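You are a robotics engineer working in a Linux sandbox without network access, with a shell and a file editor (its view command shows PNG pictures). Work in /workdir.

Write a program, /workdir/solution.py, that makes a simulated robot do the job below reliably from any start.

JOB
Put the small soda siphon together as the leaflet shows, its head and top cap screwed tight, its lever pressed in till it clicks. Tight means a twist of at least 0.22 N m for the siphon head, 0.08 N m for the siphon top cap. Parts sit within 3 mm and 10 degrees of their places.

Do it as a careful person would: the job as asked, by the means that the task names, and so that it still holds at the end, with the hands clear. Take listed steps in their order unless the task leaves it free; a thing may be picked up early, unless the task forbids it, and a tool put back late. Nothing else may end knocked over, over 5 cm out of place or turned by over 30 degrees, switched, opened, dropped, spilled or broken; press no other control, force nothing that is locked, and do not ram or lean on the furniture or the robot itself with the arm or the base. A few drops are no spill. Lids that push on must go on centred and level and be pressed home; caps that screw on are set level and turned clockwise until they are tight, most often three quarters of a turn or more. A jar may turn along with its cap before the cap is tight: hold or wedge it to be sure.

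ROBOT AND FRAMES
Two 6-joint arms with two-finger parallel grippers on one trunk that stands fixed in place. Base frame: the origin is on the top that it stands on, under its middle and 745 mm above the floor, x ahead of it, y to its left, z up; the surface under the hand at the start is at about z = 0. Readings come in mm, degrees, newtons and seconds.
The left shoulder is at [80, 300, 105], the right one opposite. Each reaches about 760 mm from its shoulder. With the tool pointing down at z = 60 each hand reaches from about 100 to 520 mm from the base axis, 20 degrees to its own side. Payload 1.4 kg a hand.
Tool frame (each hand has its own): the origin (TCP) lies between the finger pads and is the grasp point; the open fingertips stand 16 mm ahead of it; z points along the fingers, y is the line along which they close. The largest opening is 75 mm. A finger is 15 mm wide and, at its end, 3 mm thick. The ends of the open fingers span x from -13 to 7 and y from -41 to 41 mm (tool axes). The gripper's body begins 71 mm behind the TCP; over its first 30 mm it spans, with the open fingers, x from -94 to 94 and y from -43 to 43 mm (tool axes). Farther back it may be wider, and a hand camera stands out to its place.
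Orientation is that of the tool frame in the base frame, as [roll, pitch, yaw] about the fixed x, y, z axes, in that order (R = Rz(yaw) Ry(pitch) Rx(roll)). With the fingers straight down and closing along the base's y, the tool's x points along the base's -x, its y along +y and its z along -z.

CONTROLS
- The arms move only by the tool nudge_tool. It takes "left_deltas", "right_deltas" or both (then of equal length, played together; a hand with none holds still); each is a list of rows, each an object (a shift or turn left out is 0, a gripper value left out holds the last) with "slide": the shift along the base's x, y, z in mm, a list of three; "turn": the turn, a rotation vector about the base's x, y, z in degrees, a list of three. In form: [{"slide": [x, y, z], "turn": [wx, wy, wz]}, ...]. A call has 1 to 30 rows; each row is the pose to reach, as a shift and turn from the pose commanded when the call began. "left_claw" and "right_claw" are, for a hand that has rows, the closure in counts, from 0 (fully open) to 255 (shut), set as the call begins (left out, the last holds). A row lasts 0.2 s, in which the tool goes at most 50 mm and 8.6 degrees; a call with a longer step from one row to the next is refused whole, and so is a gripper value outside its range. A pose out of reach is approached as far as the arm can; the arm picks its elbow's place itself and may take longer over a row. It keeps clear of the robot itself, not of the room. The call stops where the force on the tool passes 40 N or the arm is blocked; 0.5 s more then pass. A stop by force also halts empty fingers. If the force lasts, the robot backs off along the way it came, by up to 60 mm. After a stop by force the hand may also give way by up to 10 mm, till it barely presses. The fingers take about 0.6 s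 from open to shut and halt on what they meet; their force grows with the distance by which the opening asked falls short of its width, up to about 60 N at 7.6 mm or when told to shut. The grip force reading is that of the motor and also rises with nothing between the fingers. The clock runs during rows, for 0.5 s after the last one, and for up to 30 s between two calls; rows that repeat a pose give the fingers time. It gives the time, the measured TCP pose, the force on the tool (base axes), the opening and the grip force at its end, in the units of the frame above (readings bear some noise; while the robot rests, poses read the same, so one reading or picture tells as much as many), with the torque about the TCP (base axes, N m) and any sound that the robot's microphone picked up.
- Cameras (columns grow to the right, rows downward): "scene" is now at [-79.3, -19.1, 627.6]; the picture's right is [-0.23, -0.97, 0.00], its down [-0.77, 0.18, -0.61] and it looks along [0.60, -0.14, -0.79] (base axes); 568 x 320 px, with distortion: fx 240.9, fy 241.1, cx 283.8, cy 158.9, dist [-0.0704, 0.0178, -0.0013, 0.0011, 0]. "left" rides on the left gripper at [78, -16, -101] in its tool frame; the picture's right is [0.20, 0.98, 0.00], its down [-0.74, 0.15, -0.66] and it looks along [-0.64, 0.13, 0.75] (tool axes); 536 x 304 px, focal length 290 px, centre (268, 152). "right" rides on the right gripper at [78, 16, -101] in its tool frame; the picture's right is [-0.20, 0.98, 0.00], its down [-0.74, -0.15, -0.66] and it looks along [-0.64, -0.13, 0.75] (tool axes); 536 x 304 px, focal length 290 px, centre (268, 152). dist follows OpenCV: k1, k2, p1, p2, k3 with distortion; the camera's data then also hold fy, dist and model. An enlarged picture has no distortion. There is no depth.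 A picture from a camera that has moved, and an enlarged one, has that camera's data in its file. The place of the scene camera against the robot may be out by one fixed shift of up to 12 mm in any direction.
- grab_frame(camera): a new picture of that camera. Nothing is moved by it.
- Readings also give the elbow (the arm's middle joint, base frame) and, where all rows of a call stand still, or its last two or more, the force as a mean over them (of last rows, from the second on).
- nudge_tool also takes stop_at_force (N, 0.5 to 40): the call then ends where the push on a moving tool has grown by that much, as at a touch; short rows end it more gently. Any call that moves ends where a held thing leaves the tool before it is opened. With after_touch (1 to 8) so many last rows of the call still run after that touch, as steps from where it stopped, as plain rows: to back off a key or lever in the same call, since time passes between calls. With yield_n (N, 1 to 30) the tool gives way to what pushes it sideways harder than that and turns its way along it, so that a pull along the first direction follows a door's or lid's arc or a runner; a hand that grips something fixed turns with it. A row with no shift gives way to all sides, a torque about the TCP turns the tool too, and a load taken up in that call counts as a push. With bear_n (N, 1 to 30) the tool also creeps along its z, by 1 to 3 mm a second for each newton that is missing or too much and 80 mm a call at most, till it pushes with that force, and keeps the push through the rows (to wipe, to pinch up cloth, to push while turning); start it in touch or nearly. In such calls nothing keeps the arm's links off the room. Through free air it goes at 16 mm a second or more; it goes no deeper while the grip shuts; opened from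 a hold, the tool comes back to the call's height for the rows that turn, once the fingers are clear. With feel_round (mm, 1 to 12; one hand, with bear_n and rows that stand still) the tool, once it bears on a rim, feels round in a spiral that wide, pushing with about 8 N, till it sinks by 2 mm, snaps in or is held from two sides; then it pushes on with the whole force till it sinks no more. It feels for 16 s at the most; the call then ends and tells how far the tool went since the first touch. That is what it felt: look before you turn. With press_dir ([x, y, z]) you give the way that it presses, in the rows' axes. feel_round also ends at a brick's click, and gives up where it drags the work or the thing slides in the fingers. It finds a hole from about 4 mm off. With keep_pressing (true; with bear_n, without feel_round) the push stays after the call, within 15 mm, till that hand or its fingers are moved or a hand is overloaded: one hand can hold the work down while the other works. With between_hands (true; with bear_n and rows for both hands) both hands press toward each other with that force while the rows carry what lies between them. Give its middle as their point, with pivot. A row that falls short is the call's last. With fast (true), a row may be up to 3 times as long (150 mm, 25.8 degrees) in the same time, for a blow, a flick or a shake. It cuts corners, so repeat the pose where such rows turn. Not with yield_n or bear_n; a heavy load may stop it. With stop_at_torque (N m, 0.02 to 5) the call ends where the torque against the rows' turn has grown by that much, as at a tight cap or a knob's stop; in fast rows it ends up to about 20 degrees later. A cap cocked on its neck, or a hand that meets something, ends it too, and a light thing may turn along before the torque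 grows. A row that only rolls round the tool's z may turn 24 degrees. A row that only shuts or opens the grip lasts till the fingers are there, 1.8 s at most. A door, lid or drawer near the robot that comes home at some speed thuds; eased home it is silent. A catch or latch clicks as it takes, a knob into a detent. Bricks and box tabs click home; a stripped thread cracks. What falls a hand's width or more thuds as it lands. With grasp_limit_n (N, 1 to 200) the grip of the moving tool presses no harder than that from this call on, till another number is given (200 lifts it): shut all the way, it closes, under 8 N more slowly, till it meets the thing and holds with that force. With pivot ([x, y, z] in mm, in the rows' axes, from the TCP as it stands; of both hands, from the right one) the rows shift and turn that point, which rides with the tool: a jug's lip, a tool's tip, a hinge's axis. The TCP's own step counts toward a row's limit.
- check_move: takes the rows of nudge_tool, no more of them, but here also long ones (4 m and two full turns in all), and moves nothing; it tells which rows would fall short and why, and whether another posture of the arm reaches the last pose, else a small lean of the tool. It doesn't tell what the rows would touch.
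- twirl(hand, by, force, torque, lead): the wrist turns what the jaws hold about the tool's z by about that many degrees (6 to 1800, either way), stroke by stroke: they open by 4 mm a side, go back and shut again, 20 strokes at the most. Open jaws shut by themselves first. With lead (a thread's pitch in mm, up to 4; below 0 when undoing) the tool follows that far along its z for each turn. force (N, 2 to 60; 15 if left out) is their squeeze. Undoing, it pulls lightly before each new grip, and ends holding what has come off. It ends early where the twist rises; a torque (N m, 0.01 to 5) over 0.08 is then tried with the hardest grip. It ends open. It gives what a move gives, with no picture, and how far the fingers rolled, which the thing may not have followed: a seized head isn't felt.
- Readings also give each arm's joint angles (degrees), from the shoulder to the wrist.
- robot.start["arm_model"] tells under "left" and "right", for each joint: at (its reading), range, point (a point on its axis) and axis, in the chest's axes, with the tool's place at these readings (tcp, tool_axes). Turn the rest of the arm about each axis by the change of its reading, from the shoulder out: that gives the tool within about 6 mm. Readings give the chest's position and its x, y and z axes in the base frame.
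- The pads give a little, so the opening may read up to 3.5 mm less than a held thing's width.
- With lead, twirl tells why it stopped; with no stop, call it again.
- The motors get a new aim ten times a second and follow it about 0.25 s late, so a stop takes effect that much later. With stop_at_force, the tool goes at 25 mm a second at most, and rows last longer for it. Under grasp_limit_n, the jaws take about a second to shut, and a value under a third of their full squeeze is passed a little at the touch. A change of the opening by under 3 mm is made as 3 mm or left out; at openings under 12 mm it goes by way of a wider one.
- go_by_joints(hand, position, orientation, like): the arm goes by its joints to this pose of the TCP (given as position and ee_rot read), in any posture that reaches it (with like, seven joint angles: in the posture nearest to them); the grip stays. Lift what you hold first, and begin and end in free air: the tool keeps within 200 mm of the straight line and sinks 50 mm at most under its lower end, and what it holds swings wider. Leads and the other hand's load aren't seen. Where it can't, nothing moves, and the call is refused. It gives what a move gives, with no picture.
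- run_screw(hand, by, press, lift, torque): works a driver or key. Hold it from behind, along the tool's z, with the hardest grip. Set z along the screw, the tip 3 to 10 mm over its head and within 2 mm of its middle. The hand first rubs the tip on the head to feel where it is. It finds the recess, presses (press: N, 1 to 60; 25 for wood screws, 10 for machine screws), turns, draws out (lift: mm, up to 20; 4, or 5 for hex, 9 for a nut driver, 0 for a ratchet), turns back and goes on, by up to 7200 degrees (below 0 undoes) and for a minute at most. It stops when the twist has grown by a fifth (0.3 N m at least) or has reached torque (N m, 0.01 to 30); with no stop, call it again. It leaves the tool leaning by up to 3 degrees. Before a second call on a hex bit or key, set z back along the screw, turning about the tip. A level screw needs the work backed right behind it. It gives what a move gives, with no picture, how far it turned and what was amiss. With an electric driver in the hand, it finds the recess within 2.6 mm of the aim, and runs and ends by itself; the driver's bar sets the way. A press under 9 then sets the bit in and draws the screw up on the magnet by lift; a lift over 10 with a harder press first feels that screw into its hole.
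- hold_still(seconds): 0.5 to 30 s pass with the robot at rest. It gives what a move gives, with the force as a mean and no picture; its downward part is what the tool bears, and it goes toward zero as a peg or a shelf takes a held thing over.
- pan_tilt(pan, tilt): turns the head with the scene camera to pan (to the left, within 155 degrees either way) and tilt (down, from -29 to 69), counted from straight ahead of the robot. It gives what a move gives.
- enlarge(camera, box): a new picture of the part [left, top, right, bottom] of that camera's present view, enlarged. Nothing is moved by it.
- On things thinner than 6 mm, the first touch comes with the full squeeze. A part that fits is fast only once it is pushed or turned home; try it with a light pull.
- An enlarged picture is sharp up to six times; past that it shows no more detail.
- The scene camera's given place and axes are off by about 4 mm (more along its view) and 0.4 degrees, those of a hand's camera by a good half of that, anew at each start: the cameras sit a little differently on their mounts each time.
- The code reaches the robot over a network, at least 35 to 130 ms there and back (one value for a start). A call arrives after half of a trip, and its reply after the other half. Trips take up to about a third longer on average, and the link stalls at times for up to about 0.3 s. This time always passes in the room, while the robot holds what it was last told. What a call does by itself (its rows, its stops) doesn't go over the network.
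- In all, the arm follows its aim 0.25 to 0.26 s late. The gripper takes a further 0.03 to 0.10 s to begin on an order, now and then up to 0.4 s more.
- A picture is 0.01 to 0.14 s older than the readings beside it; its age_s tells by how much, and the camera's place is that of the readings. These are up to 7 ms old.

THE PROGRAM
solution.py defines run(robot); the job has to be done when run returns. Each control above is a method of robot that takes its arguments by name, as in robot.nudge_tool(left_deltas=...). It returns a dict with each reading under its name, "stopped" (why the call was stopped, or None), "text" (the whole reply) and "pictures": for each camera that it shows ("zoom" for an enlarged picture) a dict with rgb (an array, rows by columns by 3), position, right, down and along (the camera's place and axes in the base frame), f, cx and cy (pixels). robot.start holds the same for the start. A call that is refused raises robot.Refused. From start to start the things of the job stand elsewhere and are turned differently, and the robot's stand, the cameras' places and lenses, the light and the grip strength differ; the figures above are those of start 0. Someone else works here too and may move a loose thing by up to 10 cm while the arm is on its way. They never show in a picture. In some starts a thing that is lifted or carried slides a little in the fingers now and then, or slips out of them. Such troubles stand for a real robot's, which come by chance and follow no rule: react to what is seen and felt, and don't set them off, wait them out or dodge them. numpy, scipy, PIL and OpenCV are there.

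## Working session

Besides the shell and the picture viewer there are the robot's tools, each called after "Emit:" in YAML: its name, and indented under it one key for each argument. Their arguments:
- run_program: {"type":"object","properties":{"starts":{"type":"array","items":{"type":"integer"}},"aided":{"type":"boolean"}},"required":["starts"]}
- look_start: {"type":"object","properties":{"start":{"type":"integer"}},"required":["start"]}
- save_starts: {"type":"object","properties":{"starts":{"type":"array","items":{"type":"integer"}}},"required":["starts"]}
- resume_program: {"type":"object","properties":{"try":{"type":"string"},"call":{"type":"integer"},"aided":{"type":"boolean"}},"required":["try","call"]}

Start 0 reads:
clock: 0.0
left_position: [396.1, 296.5, 109.4]
left_ee_rot: [-179.8, -1.7, 180.0]
left_contact_force: [0.5, -0.2, 0.3]
left_wrist_torque: [-0.01, 0.02, 0.0]
left_grip_width: 74.9
left_grip_force: 0.0
left_joint angles: [0.4, 25.8, 0.0, 76.7, 79.2, 89.8, 0.4]
left_elbow: [195.0, 299.1, 343.0]
right_position: [397.9, -296.5, 116.8]
right_ee_rot: [179.7, -2.0, 180.0]
right_contact_force: [0.1, 0.8, -0.3]
right_wrist_torque: [-0.01, -0.02, 0.01]
right_grip_width: 74.9
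right_grip_force: 0.1
right_joint angles: [0.4, 26.6, 0.0, 73.8, 81.5, 89.7, 0.4]
right_elbow: [198.0, -298.9, 341.1]
chest position: [0.0, 0.1, 104.8]
chest axes: [[1.0, 0.0, 0.0], [0.0, 1.0, 0.0], [0.0, 0.0, 1.0]]
head pan, tilt: [-13.3, 52.3]
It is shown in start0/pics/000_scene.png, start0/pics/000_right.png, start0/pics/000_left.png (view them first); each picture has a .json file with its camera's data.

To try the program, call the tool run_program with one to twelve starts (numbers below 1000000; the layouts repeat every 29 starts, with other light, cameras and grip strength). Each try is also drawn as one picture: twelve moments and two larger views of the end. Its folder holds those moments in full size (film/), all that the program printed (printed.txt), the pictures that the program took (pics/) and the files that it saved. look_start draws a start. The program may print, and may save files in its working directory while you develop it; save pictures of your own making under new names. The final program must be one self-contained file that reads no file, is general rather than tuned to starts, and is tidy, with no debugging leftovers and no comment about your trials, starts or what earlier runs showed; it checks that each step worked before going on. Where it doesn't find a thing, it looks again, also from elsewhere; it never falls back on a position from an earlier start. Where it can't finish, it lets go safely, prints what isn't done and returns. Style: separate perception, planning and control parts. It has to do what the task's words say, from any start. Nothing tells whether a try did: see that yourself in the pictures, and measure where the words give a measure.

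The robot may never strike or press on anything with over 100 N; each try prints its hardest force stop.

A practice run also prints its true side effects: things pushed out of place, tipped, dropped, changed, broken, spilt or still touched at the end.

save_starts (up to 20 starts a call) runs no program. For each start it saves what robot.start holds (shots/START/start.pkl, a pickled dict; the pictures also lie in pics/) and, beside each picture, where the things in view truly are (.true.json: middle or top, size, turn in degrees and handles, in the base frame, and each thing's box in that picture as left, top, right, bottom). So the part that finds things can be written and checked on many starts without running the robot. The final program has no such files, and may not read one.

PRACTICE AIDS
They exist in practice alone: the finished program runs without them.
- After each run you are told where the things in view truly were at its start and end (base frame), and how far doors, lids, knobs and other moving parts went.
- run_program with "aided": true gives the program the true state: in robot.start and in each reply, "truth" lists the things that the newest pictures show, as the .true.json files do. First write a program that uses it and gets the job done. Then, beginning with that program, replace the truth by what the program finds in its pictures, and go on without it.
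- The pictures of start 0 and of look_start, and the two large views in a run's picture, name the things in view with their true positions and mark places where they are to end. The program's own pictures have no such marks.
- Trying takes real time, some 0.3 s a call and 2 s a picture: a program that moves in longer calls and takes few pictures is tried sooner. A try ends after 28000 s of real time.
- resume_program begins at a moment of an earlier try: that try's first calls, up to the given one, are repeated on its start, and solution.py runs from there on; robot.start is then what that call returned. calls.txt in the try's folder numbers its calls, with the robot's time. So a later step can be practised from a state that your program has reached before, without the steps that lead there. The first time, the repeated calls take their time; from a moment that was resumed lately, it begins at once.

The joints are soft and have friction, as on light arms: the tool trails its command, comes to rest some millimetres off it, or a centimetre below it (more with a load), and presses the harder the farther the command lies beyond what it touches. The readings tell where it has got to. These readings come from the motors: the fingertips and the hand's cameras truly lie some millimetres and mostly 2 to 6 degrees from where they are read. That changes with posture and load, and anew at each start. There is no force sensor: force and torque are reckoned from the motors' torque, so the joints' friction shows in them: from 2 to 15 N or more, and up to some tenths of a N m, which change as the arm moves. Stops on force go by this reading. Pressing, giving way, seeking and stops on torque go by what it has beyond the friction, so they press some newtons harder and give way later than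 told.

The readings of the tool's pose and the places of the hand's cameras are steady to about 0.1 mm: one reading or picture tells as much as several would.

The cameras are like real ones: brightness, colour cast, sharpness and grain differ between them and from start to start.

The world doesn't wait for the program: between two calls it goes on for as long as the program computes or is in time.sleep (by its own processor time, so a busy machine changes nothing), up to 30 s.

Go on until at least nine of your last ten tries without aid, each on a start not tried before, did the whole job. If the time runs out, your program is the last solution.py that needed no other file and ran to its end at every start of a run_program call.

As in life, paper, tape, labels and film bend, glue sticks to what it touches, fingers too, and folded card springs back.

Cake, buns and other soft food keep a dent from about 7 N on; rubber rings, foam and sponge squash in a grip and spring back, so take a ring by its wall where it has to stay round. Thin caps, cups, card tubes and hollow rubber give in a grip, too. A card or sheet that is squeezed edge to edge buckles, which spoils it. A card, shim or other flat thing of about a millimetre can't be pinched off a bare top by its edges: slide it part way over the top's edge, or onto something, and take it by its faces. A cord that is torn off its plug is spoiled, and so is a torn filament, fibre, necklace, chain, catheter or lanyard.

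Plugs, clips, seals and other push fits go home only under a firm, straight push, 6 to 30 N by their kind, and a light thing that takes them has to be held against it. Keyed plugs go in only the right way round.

```bash
cd /workdir; ls -laR . | head -50; for f in start0/pics/*.json; do echo $f; cat $f; echo; done; nproc; free -g; python3 -c "import cv2, scipy, numpy; print(cv2.__version__, scipy.__version__, numpy.__version__)"; pip list 2>/dev/null
```

```text
.:
total 16
drwxr-xr-x  4 agent agent 4096 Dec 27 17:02 .
drwxr-xr-x 22 root  root  4096 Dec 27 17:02 ..
drwxr-xr-x  2 agent agent 4096 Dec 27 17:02 pics
drwxr-xr-x  3 agent agent 4096 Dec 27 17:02 start0

./pics:
total 8
drwxr-xr-x 2 agent agent 4096 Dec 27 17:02 .
drwxr-xr-x 4 agent agent 4096 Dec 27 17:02 ..

./start0:
total 12
drwxr-xr-x 3 agent agent 4096 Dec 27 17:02 .
drwxr-xr-x 4 agent agent 4096 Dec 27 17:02 ..
drwxr-xr-x 2 agent agent 4096 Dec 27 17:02 pics

./start0/pics:
total 648
drwxr-xr-x 2 agent agent   4096 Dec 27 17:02 .
drwxr-xr-x 3 agent agent   4096 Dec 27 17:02 ..
-rw-r--r-- 1 agent agent    194 Jan  1  1970 000_left.json
-rw-r--r-- 1 agent agent 211509 Jan  1  1970 000_left.png
-rw-r--r-- 1 agent agent    197 Jan  1  1970 000_right.json
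-rw-r--r-- 1 agent agent 189152 Jan  1  1970 000_right.png
-rw-r--r-- 1 agent agent    275 Jan  1  1970 000_scene.json
-rw-r--r-- 1 agent agent 234532 Jan  1  1970 000_scene.png
start0/pics/000_left.json
{"position": [320.2, 280.5, 212.8], "right": [-0.2042, 0.9789, 0.0022], "down": [0.7578, 0.1566, 0.6334], "along": [0.6198, 0.131, -0.7738], "f": 290.3, "cx": 268.0, "cy": 152.0, "age_s": 0.042}
start0/pics/000_right.json
{"position": [323.2, -279.5, 221.0], "right": [0.201, 0.9796, -0.0014], "down": [0.7617, -0.1553, 0.6292], "along": [0.6161, -0.1275, -0.7773], "f": 290.3, "cx": 268.0, "cy": 152.0, "age_s": 0.022}
start0/pics/000_scene.json
{"position": [-79.3, -19.1, 627.6], "right": [-0.2293, -0.9734, 0.0], "down": [-0.7701, 0.1814, -0.6116], "along": [0.5953, -0.1402, -0.7912], "f": 240.9, "cx": 283.8, "cy": 158.9, "fy": 241.1, "dist": [-0.0704, 0.0178, -0.0013, 0.0011, 0], "model": "radial", "age_s": 0.036}
2
               total        used        free      shared  buff/cache   available
Mem:               3           0           3           0           0           3
Swap:              0           0           0
4.12.0 1.16.1 2.3.5
```

View /workdir/start0/pics/000_scene.png

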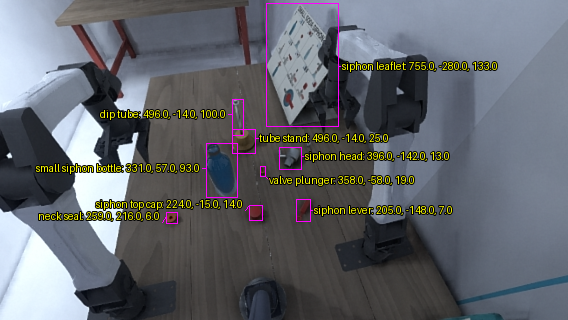

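View /workdir/start0/pics/000_right.png

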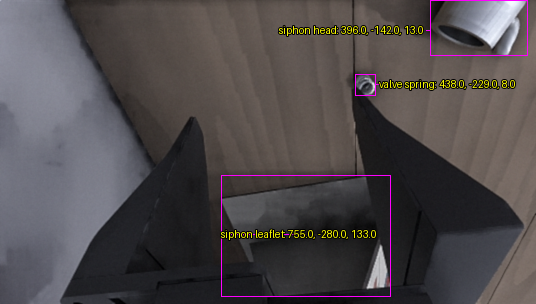

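View /workdir/start0/pics/000_left.png

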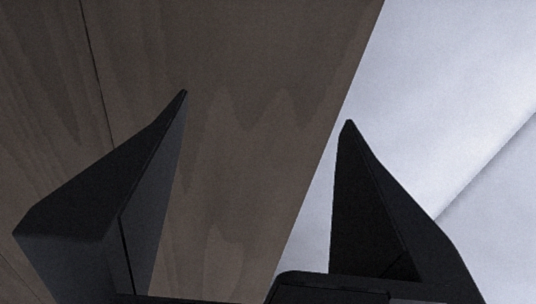

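Emit:
save_starts:
  starts: [0,1,2,3,4,5,6,7,8,9,10,11,12,13,14,15,16,17,18,19]

```text
shots/0: start.pkl, pics/000_scene.true.json, pics/000_right.true.json, pics/000_left.true.json
shots/1: start.pkl, pics/000_scene.true.json, pics/000_right.true.json, pics/000_left.true.json
shots/2: start.pkl, pics/000_scene.true.json, pics/000_right.true.json, pics/000_left.true.json
shots/3: start.pkl, pics/000_scene.true.json, pics/000_right.true.json, pics/000_left.true.json
shots/4: start.pkl, pics/000_scene.true.json, pics/000_right.true.json, pics/000_left.true.json
shots/5: start.pkl, pics/000_scene.true.json, pics/000_right.true.json, pics/000_left.true.json
shots/6: start.pkl, pics/000_scene.true.json, pics/000_right.true.json, pics/000_left.true.json
shots/7: start.pkl, pics/000_scene.true.json, pics/000_right.true.json, pics/000_left.true.json
shots/8: start.pkl, pics/000_scene.true.json, pics/000_right.true.json, pics/000_left.true.json
shots/9: start.pkl, pics/000_scene.true.json, pics/000_right.true.json, pics/000_left.true.json
shots/10: start.pkl, pics/000_scene.true.json, pics/000_right.true.json, pics/000_left.true.json
shots/11: start.pkl, pics/000_scene.true.json, pics/000_right.true.json, pics/000_left.true.json
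shots/12: start.pkl, pics/000_scene.true.json, pics/000_right.true.json, pics/000_left.true.json
shots/13: start.pkl, pics/000_scene.true.json, pics/000_right.true.json, pics/000_left.true.json
shots/14: start.pkl, pics/000_scene.true.json, pics/000_right.true.json, pics/000_left.true.json
shots/15: start.pkl, pics/000_scene.true.json, pics/000_right.true.json, pics/000_left.true.json
shots/16: start.pkl, pics/000_scene.true.json, pics/000_right.true.json, pics/000_left.true.json
shots/17: start.pkl, pics/000_scene.true.json, pics/000_right.true.json, pics/000_left.true.json
shots/18: start.pkl, pics/000_scene.true.json, pics/000_right.true.json, pics/000_left.true.json
shots/19: start.pkl, pics/000_scene.true.json, pics/000_right.true.json, pics/000_left.true.json
```

```bash
cd /workdir; cat > solution.py <<'EOF'
import numpy as np
def run(robot):
    s = robot.start
    for k, v in s.items():
        if k != 'pictures':
            print(k, v)
    r = robot.enlarge(camera='scene', box=[250, 0, 360, 130])
    print(r['text'])
    print({k: v for k, v in r['pictures']['zoom'].items() if k != 'rgb'}, r['pictures']['zoom']['rgb'].shape)
    for b in ([265, 0, 345, 50], [260, 40, 345, 90], [260, 80, 345, 130], [190, 90, 310, 200], [265, 135, 315, 175], [240,190,320,230],[150,195,200,235],[245,155,285,185],[215,90,265,160]):
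        r = robot.enlarge(camera='scene', box=b)
        print(r['pictures']['zoom']['rgb'].shape, r['pictures']['zoom']['f'], r.get('clock'))
    r = robot.hold_still(seconds=0.5)
    for k, v in r.items():
        print(k, v)
EOF
```

```text
(no output)
```

Emit:
run_program:
  starts: [0]
  aided: true

```text
start 0: the program ran to its end; ended at 2 s after 11 calls; force stops 0; side effects: none; picture: runs/002_start0/film.png
truly, at the start (base frame, mm): small siphon bottle middle [331.0, 57.0, 93.0], turned 171.0 degrees; neck seal middle [259.0, 216.0, 6.0], turned -167.0 degrees; dip tube middle [496.0, -14.0, 100.0], turned -170.0 degrees; valve plunger middle [358.0, -58.0, 19.0], turned -108.0 degrees; valve spring middle [438.0, -229.0, 8.0], turned 137.0 degrees; siphon head middle [396.0, -142.0, 13.0], turned -134.0 degrees; siphon lever middle [205.0, -148.0, 7.0], turned -41.0 degrees; siphon top cap middle [224.0, -15.0, 14.0], turned 165.0 degrees; tube stand middle [496.0, -14.0, 25.0], turned -170.0 degrees; siphon leaflet middle [755.0, -280.0, 133.0], turned -178.0 degrees
truly, at the end (base frame, mm): small siphon bottle middle [331.0, 57.0, 93.0], turned 171.0 degrees; neck seal middle [259.0, 216.0, 6.0], turned -167.0 degrees; dip tube middle [496.0, -14.0, 100.0], turned -170.0 degrees; valve plunger middle [358.0, -58.0, 19.0], turned -108.0 degrees; valve spring middle [438.0, -229.0, 8.0], turned 137.0 degrees; siphon head middle [396.0, -142.0, 13.0], turned -134.0 degrees; siphon lever middle [205.0, -148.0, 7.0], turned -41.0 degrees; siphon top cap middle [224.0, -15.0, 14.0], turned 165.0 degrees; tube stand middle [496.0, -14.0, 25.0], turned -170.0 degrees; siphon leaflet middle [755.0, -280.0, 133.0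], turned -178.0 degrees
]
right_wrist_torque: [0.0, -0.02, 0.04]
right_grip_width: 74.9
right_grip_force: 0.0
right_joint angles: [0.4, 26.6, 0.0, 73.8, 81.5, 89.7, 0.4]
right_elbow: [198.0, -298.9, 341.1]
chest position: [0.0, 0.1, 104.8]
chest axes: [[1.0, 0.0, 0.0], [0.0, 1.0, 0.0], [0.0, 0.0, 1.0]]
head pan, tilt: [-13.3, 52.3]
clock 1.5
left_position [396.1, 296.2, 109.4]
left_ee_rot [-179.8, -1.7, 179.9]
left_contact_force [-0.1, 0.2, -0.3]
left_mean force [-0.34, 0.23, -0.1]
left_wrist_torque [0.01, -0.01, 0.0]
left_grip_width 74.9
left_grip_force 0.1
left_joint angles [0.5, 25.8, 0.0, 76.7, 79.2, 89.8, 0.4]
left_elbow [195.0, 299.1, 343.0]
right_position [398.0, -296.3, 116.8]
right_ee_rot [179.7, -2.0, 180.0]
right_contact_force [-0.5, 0.1, 0.0]
right_mean force [-0.14, 0.29, 0.24]
right_wrist_torque [0.0, -0.02, 0.04]
right_grip_width 74.9
right_grip_force 0.0
right_joint angles [0.4, 26.6, 0.0, 73.8, 81.5, 89.7, 0.4]
right_elbow [198.0, -298.9, 341.1]
chest position [0.0, 0.1, 104.8]
chest axes [[1.0, 0.0, 0.0], [0.0, 1.0, 0.0], [0.0, 0.0, 1.0]]
head pan, tilt [-13.3, 52.3]
truth [{'name': 'small siphon bottle', 'centre': [331.0, 57.0, 93.0], 'size': [66.0, 66.0, 185.0], 'yaw': 171.0, 'tilt': 0, 'foot_top_z': [0.0, 185.0]}, {'name': 'neck seal', 'centre': [259.0, 216.0, 6.0], 'size': [28.0, 28.0, 11.0], 'yaw': -167.0, 'tilt': 0, 'foot_top_z': [0.0, 11.0]}, {'name': 'dip tube', 'centre': [496.0, -14.0, 100.0], 'size': [22.0, 22.0, 176.0], 'yaw': -170.0, 'tilt': 0, 'foot_top_z': [12.0, 188.0]}, {'name': 'valve plunger', 'centre': [358.0, -58.0, 19.0], 'size': [14.0, 14.0, 38.0], 'yaw': -108.0, 'tilt': 0, 'foot_top_z': [0.0, 38.0]}, {'name': 'valve spring', 'centre': [438.0, -229.0, 8.0], 'size': [13.0, 13.0, 15.0], 'yaw': 137.0, 'tilt': 0, 'foot_top_z': [0.0, 15.0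]}, {'name': 'siphon head', 'centre': [396.0, -142.0, 13.0], 'size': [79.0, 40.0, 59.0], 'yaw': -134.0, 'tilt': 104, 'foot_top_z': [-26.0, 52.0]}, {'name': 'siphon lever', 'centre': [205.0, -148.0, 7.0], 'size': [67.0, 14.0, 14.0], 'yaw': -41.0, 'tilt': 0, 'foot_top_z': [0.0, 14.0]}, {'name': 'siphon top cap', 'centre': [224.0, -15.0, 14.0], 'size': [34.0, 34.0, 28.0], 'yaw': 165.0, 'tilt': 0, 'foot_top_z': [0.0, 28.0]}, {'name': 'tube stand', 'centre': [496.0, -14.0, 25.0], 'size': [80.0, 80.0, 50.0], 'yaw': -170.0, 'tilt': 0, 'foot_top_z': [0.0, 50.0]}, {'name': 'siphon leaflet', 'centre': [755.0, -280.0, 133.0], 'size': [420.0, 193.0, 265.0], 'yaw': -178.0, 'tilt': 0, 'foot_top_z': [0.0, 265.0]}]
pictures {}
```

```bash
cd /workdir; ls -R runs | head -60; cat runs/002_start0/printed.txt | cut -c1-3000 | head -60; cat runs/002_start0/calls.txt
```

```text
runs:
002_start0

runs/002_start0:
calls.txt
film
film.png
pics
printed.txt
solution.py

runs/002_start0/film:
00_0s.png
01_0s.png
02_0s.png
03_0s.png
04_0s.png
05_0s.png
06_2s.png
07_2s.png
08_2s.png
09_2s.png
10_2s.png
11_2s.png

runs/002_start0/pics:
000_left.json
000_left.png
000_right.json
000_right.png
000_scene.json
000_scene.png
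001_zoom.json
001_zoom.png
002_zoom.json
002_zoom.png
003_zoom.json
003_zoom.png
004_zoom.json
004_zoom.png
005_zoom.json
005_zoom.png
006_zoom.json
006_zoom.png
007_zoom.json
007_zoom.png
008_zoom.json
008_zoom.png
009_zoom.json
009_zoom.png
010_zoom.json
010_zoom.png
stopped None
text clock: 0.0
left_position: [396.1, 296.5, 109.4]
left_ee_rot: [-179.8, -1.7, 180.0]
left_contact_force: [0.5, -0.2, 0.3]
left_wrist_torque: [-0.01, 0.02, 0.0]
left_grip_width: 74.9
left_grip_force: 0.0
left_joint angles: [0.4, 25.8, 0.0, 76.7, 79.2, 89.8, 0.4]
left_elbow: [195.0, 299.1, 343.0]
right_position: [397.9, -296.5, 116.8]
right_ee_rot: [179.7, -2.0, 180.0]
right_contact_force: [0.1, 0.8, -0.3]
right_wrist_torque: [-0.01, -0.02, 0.01]
right_grip_width: 74.9
right_grip_force: 0.1
right_joint angles: [0.4, 26.6, 0.0, 73.8, 81.5, 89.7, 0.4]
right_elbow: [198.0, -298.9, 341.1]
chest position: [0.0, 0.1, 104.8]
chest axes: [[1.0, 0.0, 0.0], [0.0, 1.0, 0.0], [0.0, 0.0, 1.0]]
head pan, tilt: [-13.3, 52.3]
clock 0.0
left_position [396.1, 296.5, 109.4]
left_ee_rot [-179.8, -1.7, 180.0]
left_contact_force [0.5, -0.2, 0.3]
left_wrist_torque [-0.01, 0.02, 0.0]
left_grip_width 74.9
left_grip_force 0.0
left_joint angles [0.4, 25.8, 0.0, 76.7, 79.2, 89.8, 0.4]
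left_elbow [195.0, 299.1, 343.0]
right_position [397.9, -296.5, 116.8]
right_ee_rot [179.7, -2.0, 180.0]
right_contact_force [0.1, 0.8, -0.3]
right_wrist_torque [-0.01, -0.02, 0.01]
right_grip_width 74.9
right_grip_force 0.1
right_joint angles [0.4, 26.6, 0.0, 73.8, 81.5, 89.7, 0.4]
right_elbow [198.0, -298.9, 341.1]
chest position [0.0, 0.1, 104.8]
chest axes [[1.0, 0.0, 0.0], [0.0, 1.0, 0.0], [0.0, 0.0, 1.0]]
head pan, tilt [-13.3, 52.3]
truth [{'name': 'small siphon bottle', 'centre': [331.0, 57.0, 93.0], 'size': [66.0, 66.0, 185.0], 'yaw': 171.0, 'tilt': 0, 'foot_top_z': [0.0, 185.0]}, {'name': 'neck seal', 'centre': [259.0, 216.0, 6.0], 'size': [28.0, 28.0, 11.0], 'yaw': -167.0, 'tilt': 0, 'foot_top_z': [0.0, 11.0]}, {'name': 'dip tube', 'centre': [496.0, -14.0, 100.0], 'size': [22.0, 22.0, 176.0], 'yaw': -170.0, 'tilt': 0, 'foot_top_z': [12.0, 188.0]}, {'name': 'valve plunger', 'centre': [358.0, -58.0, 19.0], 'size': [14.0, 14.0, 38.0], 'yaw': -108.0, 'tilt': 0, 'foot_top_z': [0.0, 38.0]}, {'name': 'valve spring', 'centre': [438.0, -229.0, 8.0], 'size': [13.0, 13.0, 15.0], 'yaw': 137.0, 'tilt': 0, 'foot_top_z': [0.0, 15.0]}, {'name': 'siphon head', 'centre': [396.0, -142.0, 13.0], 'size': [79.0, 40.0, 59.0], 'yaw': -134.0, 'tilt': 104, 'foot_top_z': [-26.0, 52.0]}, {'name': 'siphon lever', 'centre': [205.0, -148.0, 7.0], 'size': [67.0, 14.0, 14.0], 'yaw': -41.0, 'tilt': 0, 'foot_top_z': [0.0, 14.0]}, {'name': 'siphon top cap', 'centre': [224.0, -15.0, 14.0], 'size': [34.0, 34.0, 28.0], 'yaw': 165.0, 'tilt': 0, 'foot_top_z': [0.0, 28.0]}, {'name': 'tube stand', 'centre': [496.0, -14.0, 25.0], 'size': [80.0, 80.0, 50.0], 'yaw': -170.0, 'tilt': 0, 'foot_top_z': [0.0, 50.0]}, {'name': 'siphon leaflet', 'centre': [755.0, -280.0, 133.0], 'size': [420.0, 193.0, 265.0], 'yaw':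 -178.0, 'tilt': 0, 'foot_top_z': [0.0, 265.0]}]
arm_model {'left': {'at': [0.43, 25.79, 0.0, 76.7, 79.18, 89.76, 0.41], 'range': [[-148.0, 173.0], [-88.0, 118.0], [0.0, 0.0], [2.0, 175.0], [-88.0, 88.0], [2.0, 178.0], [-118.0, 118.0]], 'point': [[60.0, 300.0, -40.9], [80.0, 299.8, 0.0], [80.0, 299.8, 0.0], [194.9, 299.0, 237.7], [447.0, 297.1, 243.3], [484.4, 296.8, 168.2], [443.8, 297.0, 134.1]], 'axis': [[0.0, 0.0, -1.0], [0.0075, 1.0, 0.0], [0.0, 0.0, 0.0], [0.0075, 1.0, 0.0], [0.0075, 1.0, 0.0], [0.9995, -0.0075, -0.0292], [0.0293, 0.004, 0.9996]], 'slides': [False, False, False, False, False, False, False], 'tcp': [396.0, 296.5, 4.4], 'tool_axes': [[-0.9996, 0.0004, 0.0293], [0.0003, 1.0, -0.004], [-0.0293, -0.004, -0.9996]]}, 'right': {'at': [0.37, 26.62, 0.0, 73.83, 81.51, 89.66, 0.36], 'range': [[-148.0, 173.0], [-88.0, 118.0], [0.0, 0.0], [2.0, 175.0], [-88.0, 88.0], [2.0, 178.0], [-118.0, 118.0]], 'point': [[60.0, -300.0, -40.9], [80.0, -299.8, 0.0], [80.0, -299.8, 0.0], [198.3, -299.1, 236.0], [450.1, -297.4, 250.6], [487.1, -297.2, 175.3], [446.4, -297.3, 141.3]], 'axis': [[0.0, 0.0, 1.0], [-0.0065, 1.0, 0.0], [0.0, 0.0, 0.0], [-0.0065, 1.0, 0.0], [-0.0065, 1.0, 0.0], [-0.9994, -0.0065, 0.0344], [-0.0344, 0.0057, -0.9994]], 'slides': [False, False, False, False, False, False, False], 'tcp': [397.9, -296.5, 11.9], 'tool_axes': [[-0.9994, -0.0002, 0.0344], [0.0, 1.0, 0.0057], [-0.0344, 0.0057, -0.9994]]}}
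2.37 times; it has an f, cx and cy of its own
{'position': array([-79.3, -19.1, 627.6]), 'right': array([-0.2293, -0.9734,  0.    ]), 'down': array([-0.7701,  0.1814, -0.6116]), 'along': array([ 0.5953, -0.1402, -0.7912]), 'f': 570.2, 'cx': 232.3, 'cy': 387.5, 'age_s': 0.042} (319, 568, 3)
(319, 568, 3) 1442.5 None
(319, 568, 3) 1484.3 None
(319, 568, 3) 1515.3 None
(319, 568, 3) 688.8 None
(319, 568, 3) 1919.1 None
(319, 568, 3) 1694.9 None
(319, 568, 3) 1834.3 None
(319, 568, 3) 2555.0 None
(319, 568, 3) 1087.7 None
stopped None
text clock: 1.5
left_position: [396.1, 296.2, 109.4]
left_ee_rot: [-179.8, -1.7, 179.9]
left_contact_force: [-0.1, 0.2, -0.3]
left_mean force: [-0.34, 0.23, -0.1]
1 0.0 s enlarge
2 0.1 s enlarge
3 0.1 s enlarge
4 0.2 s enlarge
5 0.2 s enlarge
6 0.3 s enlarge
7 0.3 s enlarge
8 0.4 s enlarge
9 0.4 s enlarge
10 0.5 s enlarge
11 1.5 s hold_still
```

View /workdir/runs/002_start0/film.png

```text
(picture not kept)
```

```bash
cd /workdir; mkdir -p tmp; cat > mont.py <<'EOF'
import sys, cv2, numpy as np
def mont(files, out, cols=2, scale=1.0, label=True):
    ims=[cv2.imread(f) if isinstance(f,str) else f for f in files]
    h=max(i.shape[0] for i in ims); w=max(i.shape[1] for i in ims)
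    rows=(len(ims)+cols-1)//cols
    M=np.zeros((rows*h,cols*w,3),np.uint8)
    for k,i in enumerate(ims):
        r,c=divmod(k,cols); M[r*h:r*h+i.shape[0],c*w:c*w+i.shape[1]]=i
        if label and isinstance(files[k],str):
            cv2.putText(M,'/'.join(files[k].split('/')[-3:]).replace('pics/',''),(c*w+3,r*h+12),cv2.FONT_HERSHEY_SIMPLEX,0.4,(0,255,255),1)
    if scale!=1: M=cv2.resize(M,None,fx=scale,fy=scale,interpolation=cv2.INTER_CUBIC if scale>1 else cv2.INTER_AREA)
    cv2.imwrite(out,M)
if __name__=='__main__':
    mont(sys.argv[4:],sys.argv[1],int(sys.argv[2]),float(sys.argv[3]))
EOF
python3 mont.py tmp/a.png 2 1.4 runs/002_start0/pics/00[1-4]_zoom.png; python3 mont.py tmp/b.png 2 1.2 runs/002_start0/pics/00[5-9]_zoom.png runs/002_start0/pics/010_zoom.png;  python3 mont.py tmp/c.png 3 1 shots/{1,2,3,4,5,6,7,8,9}/pics/000_scene.png
```

```text
(no output)
```

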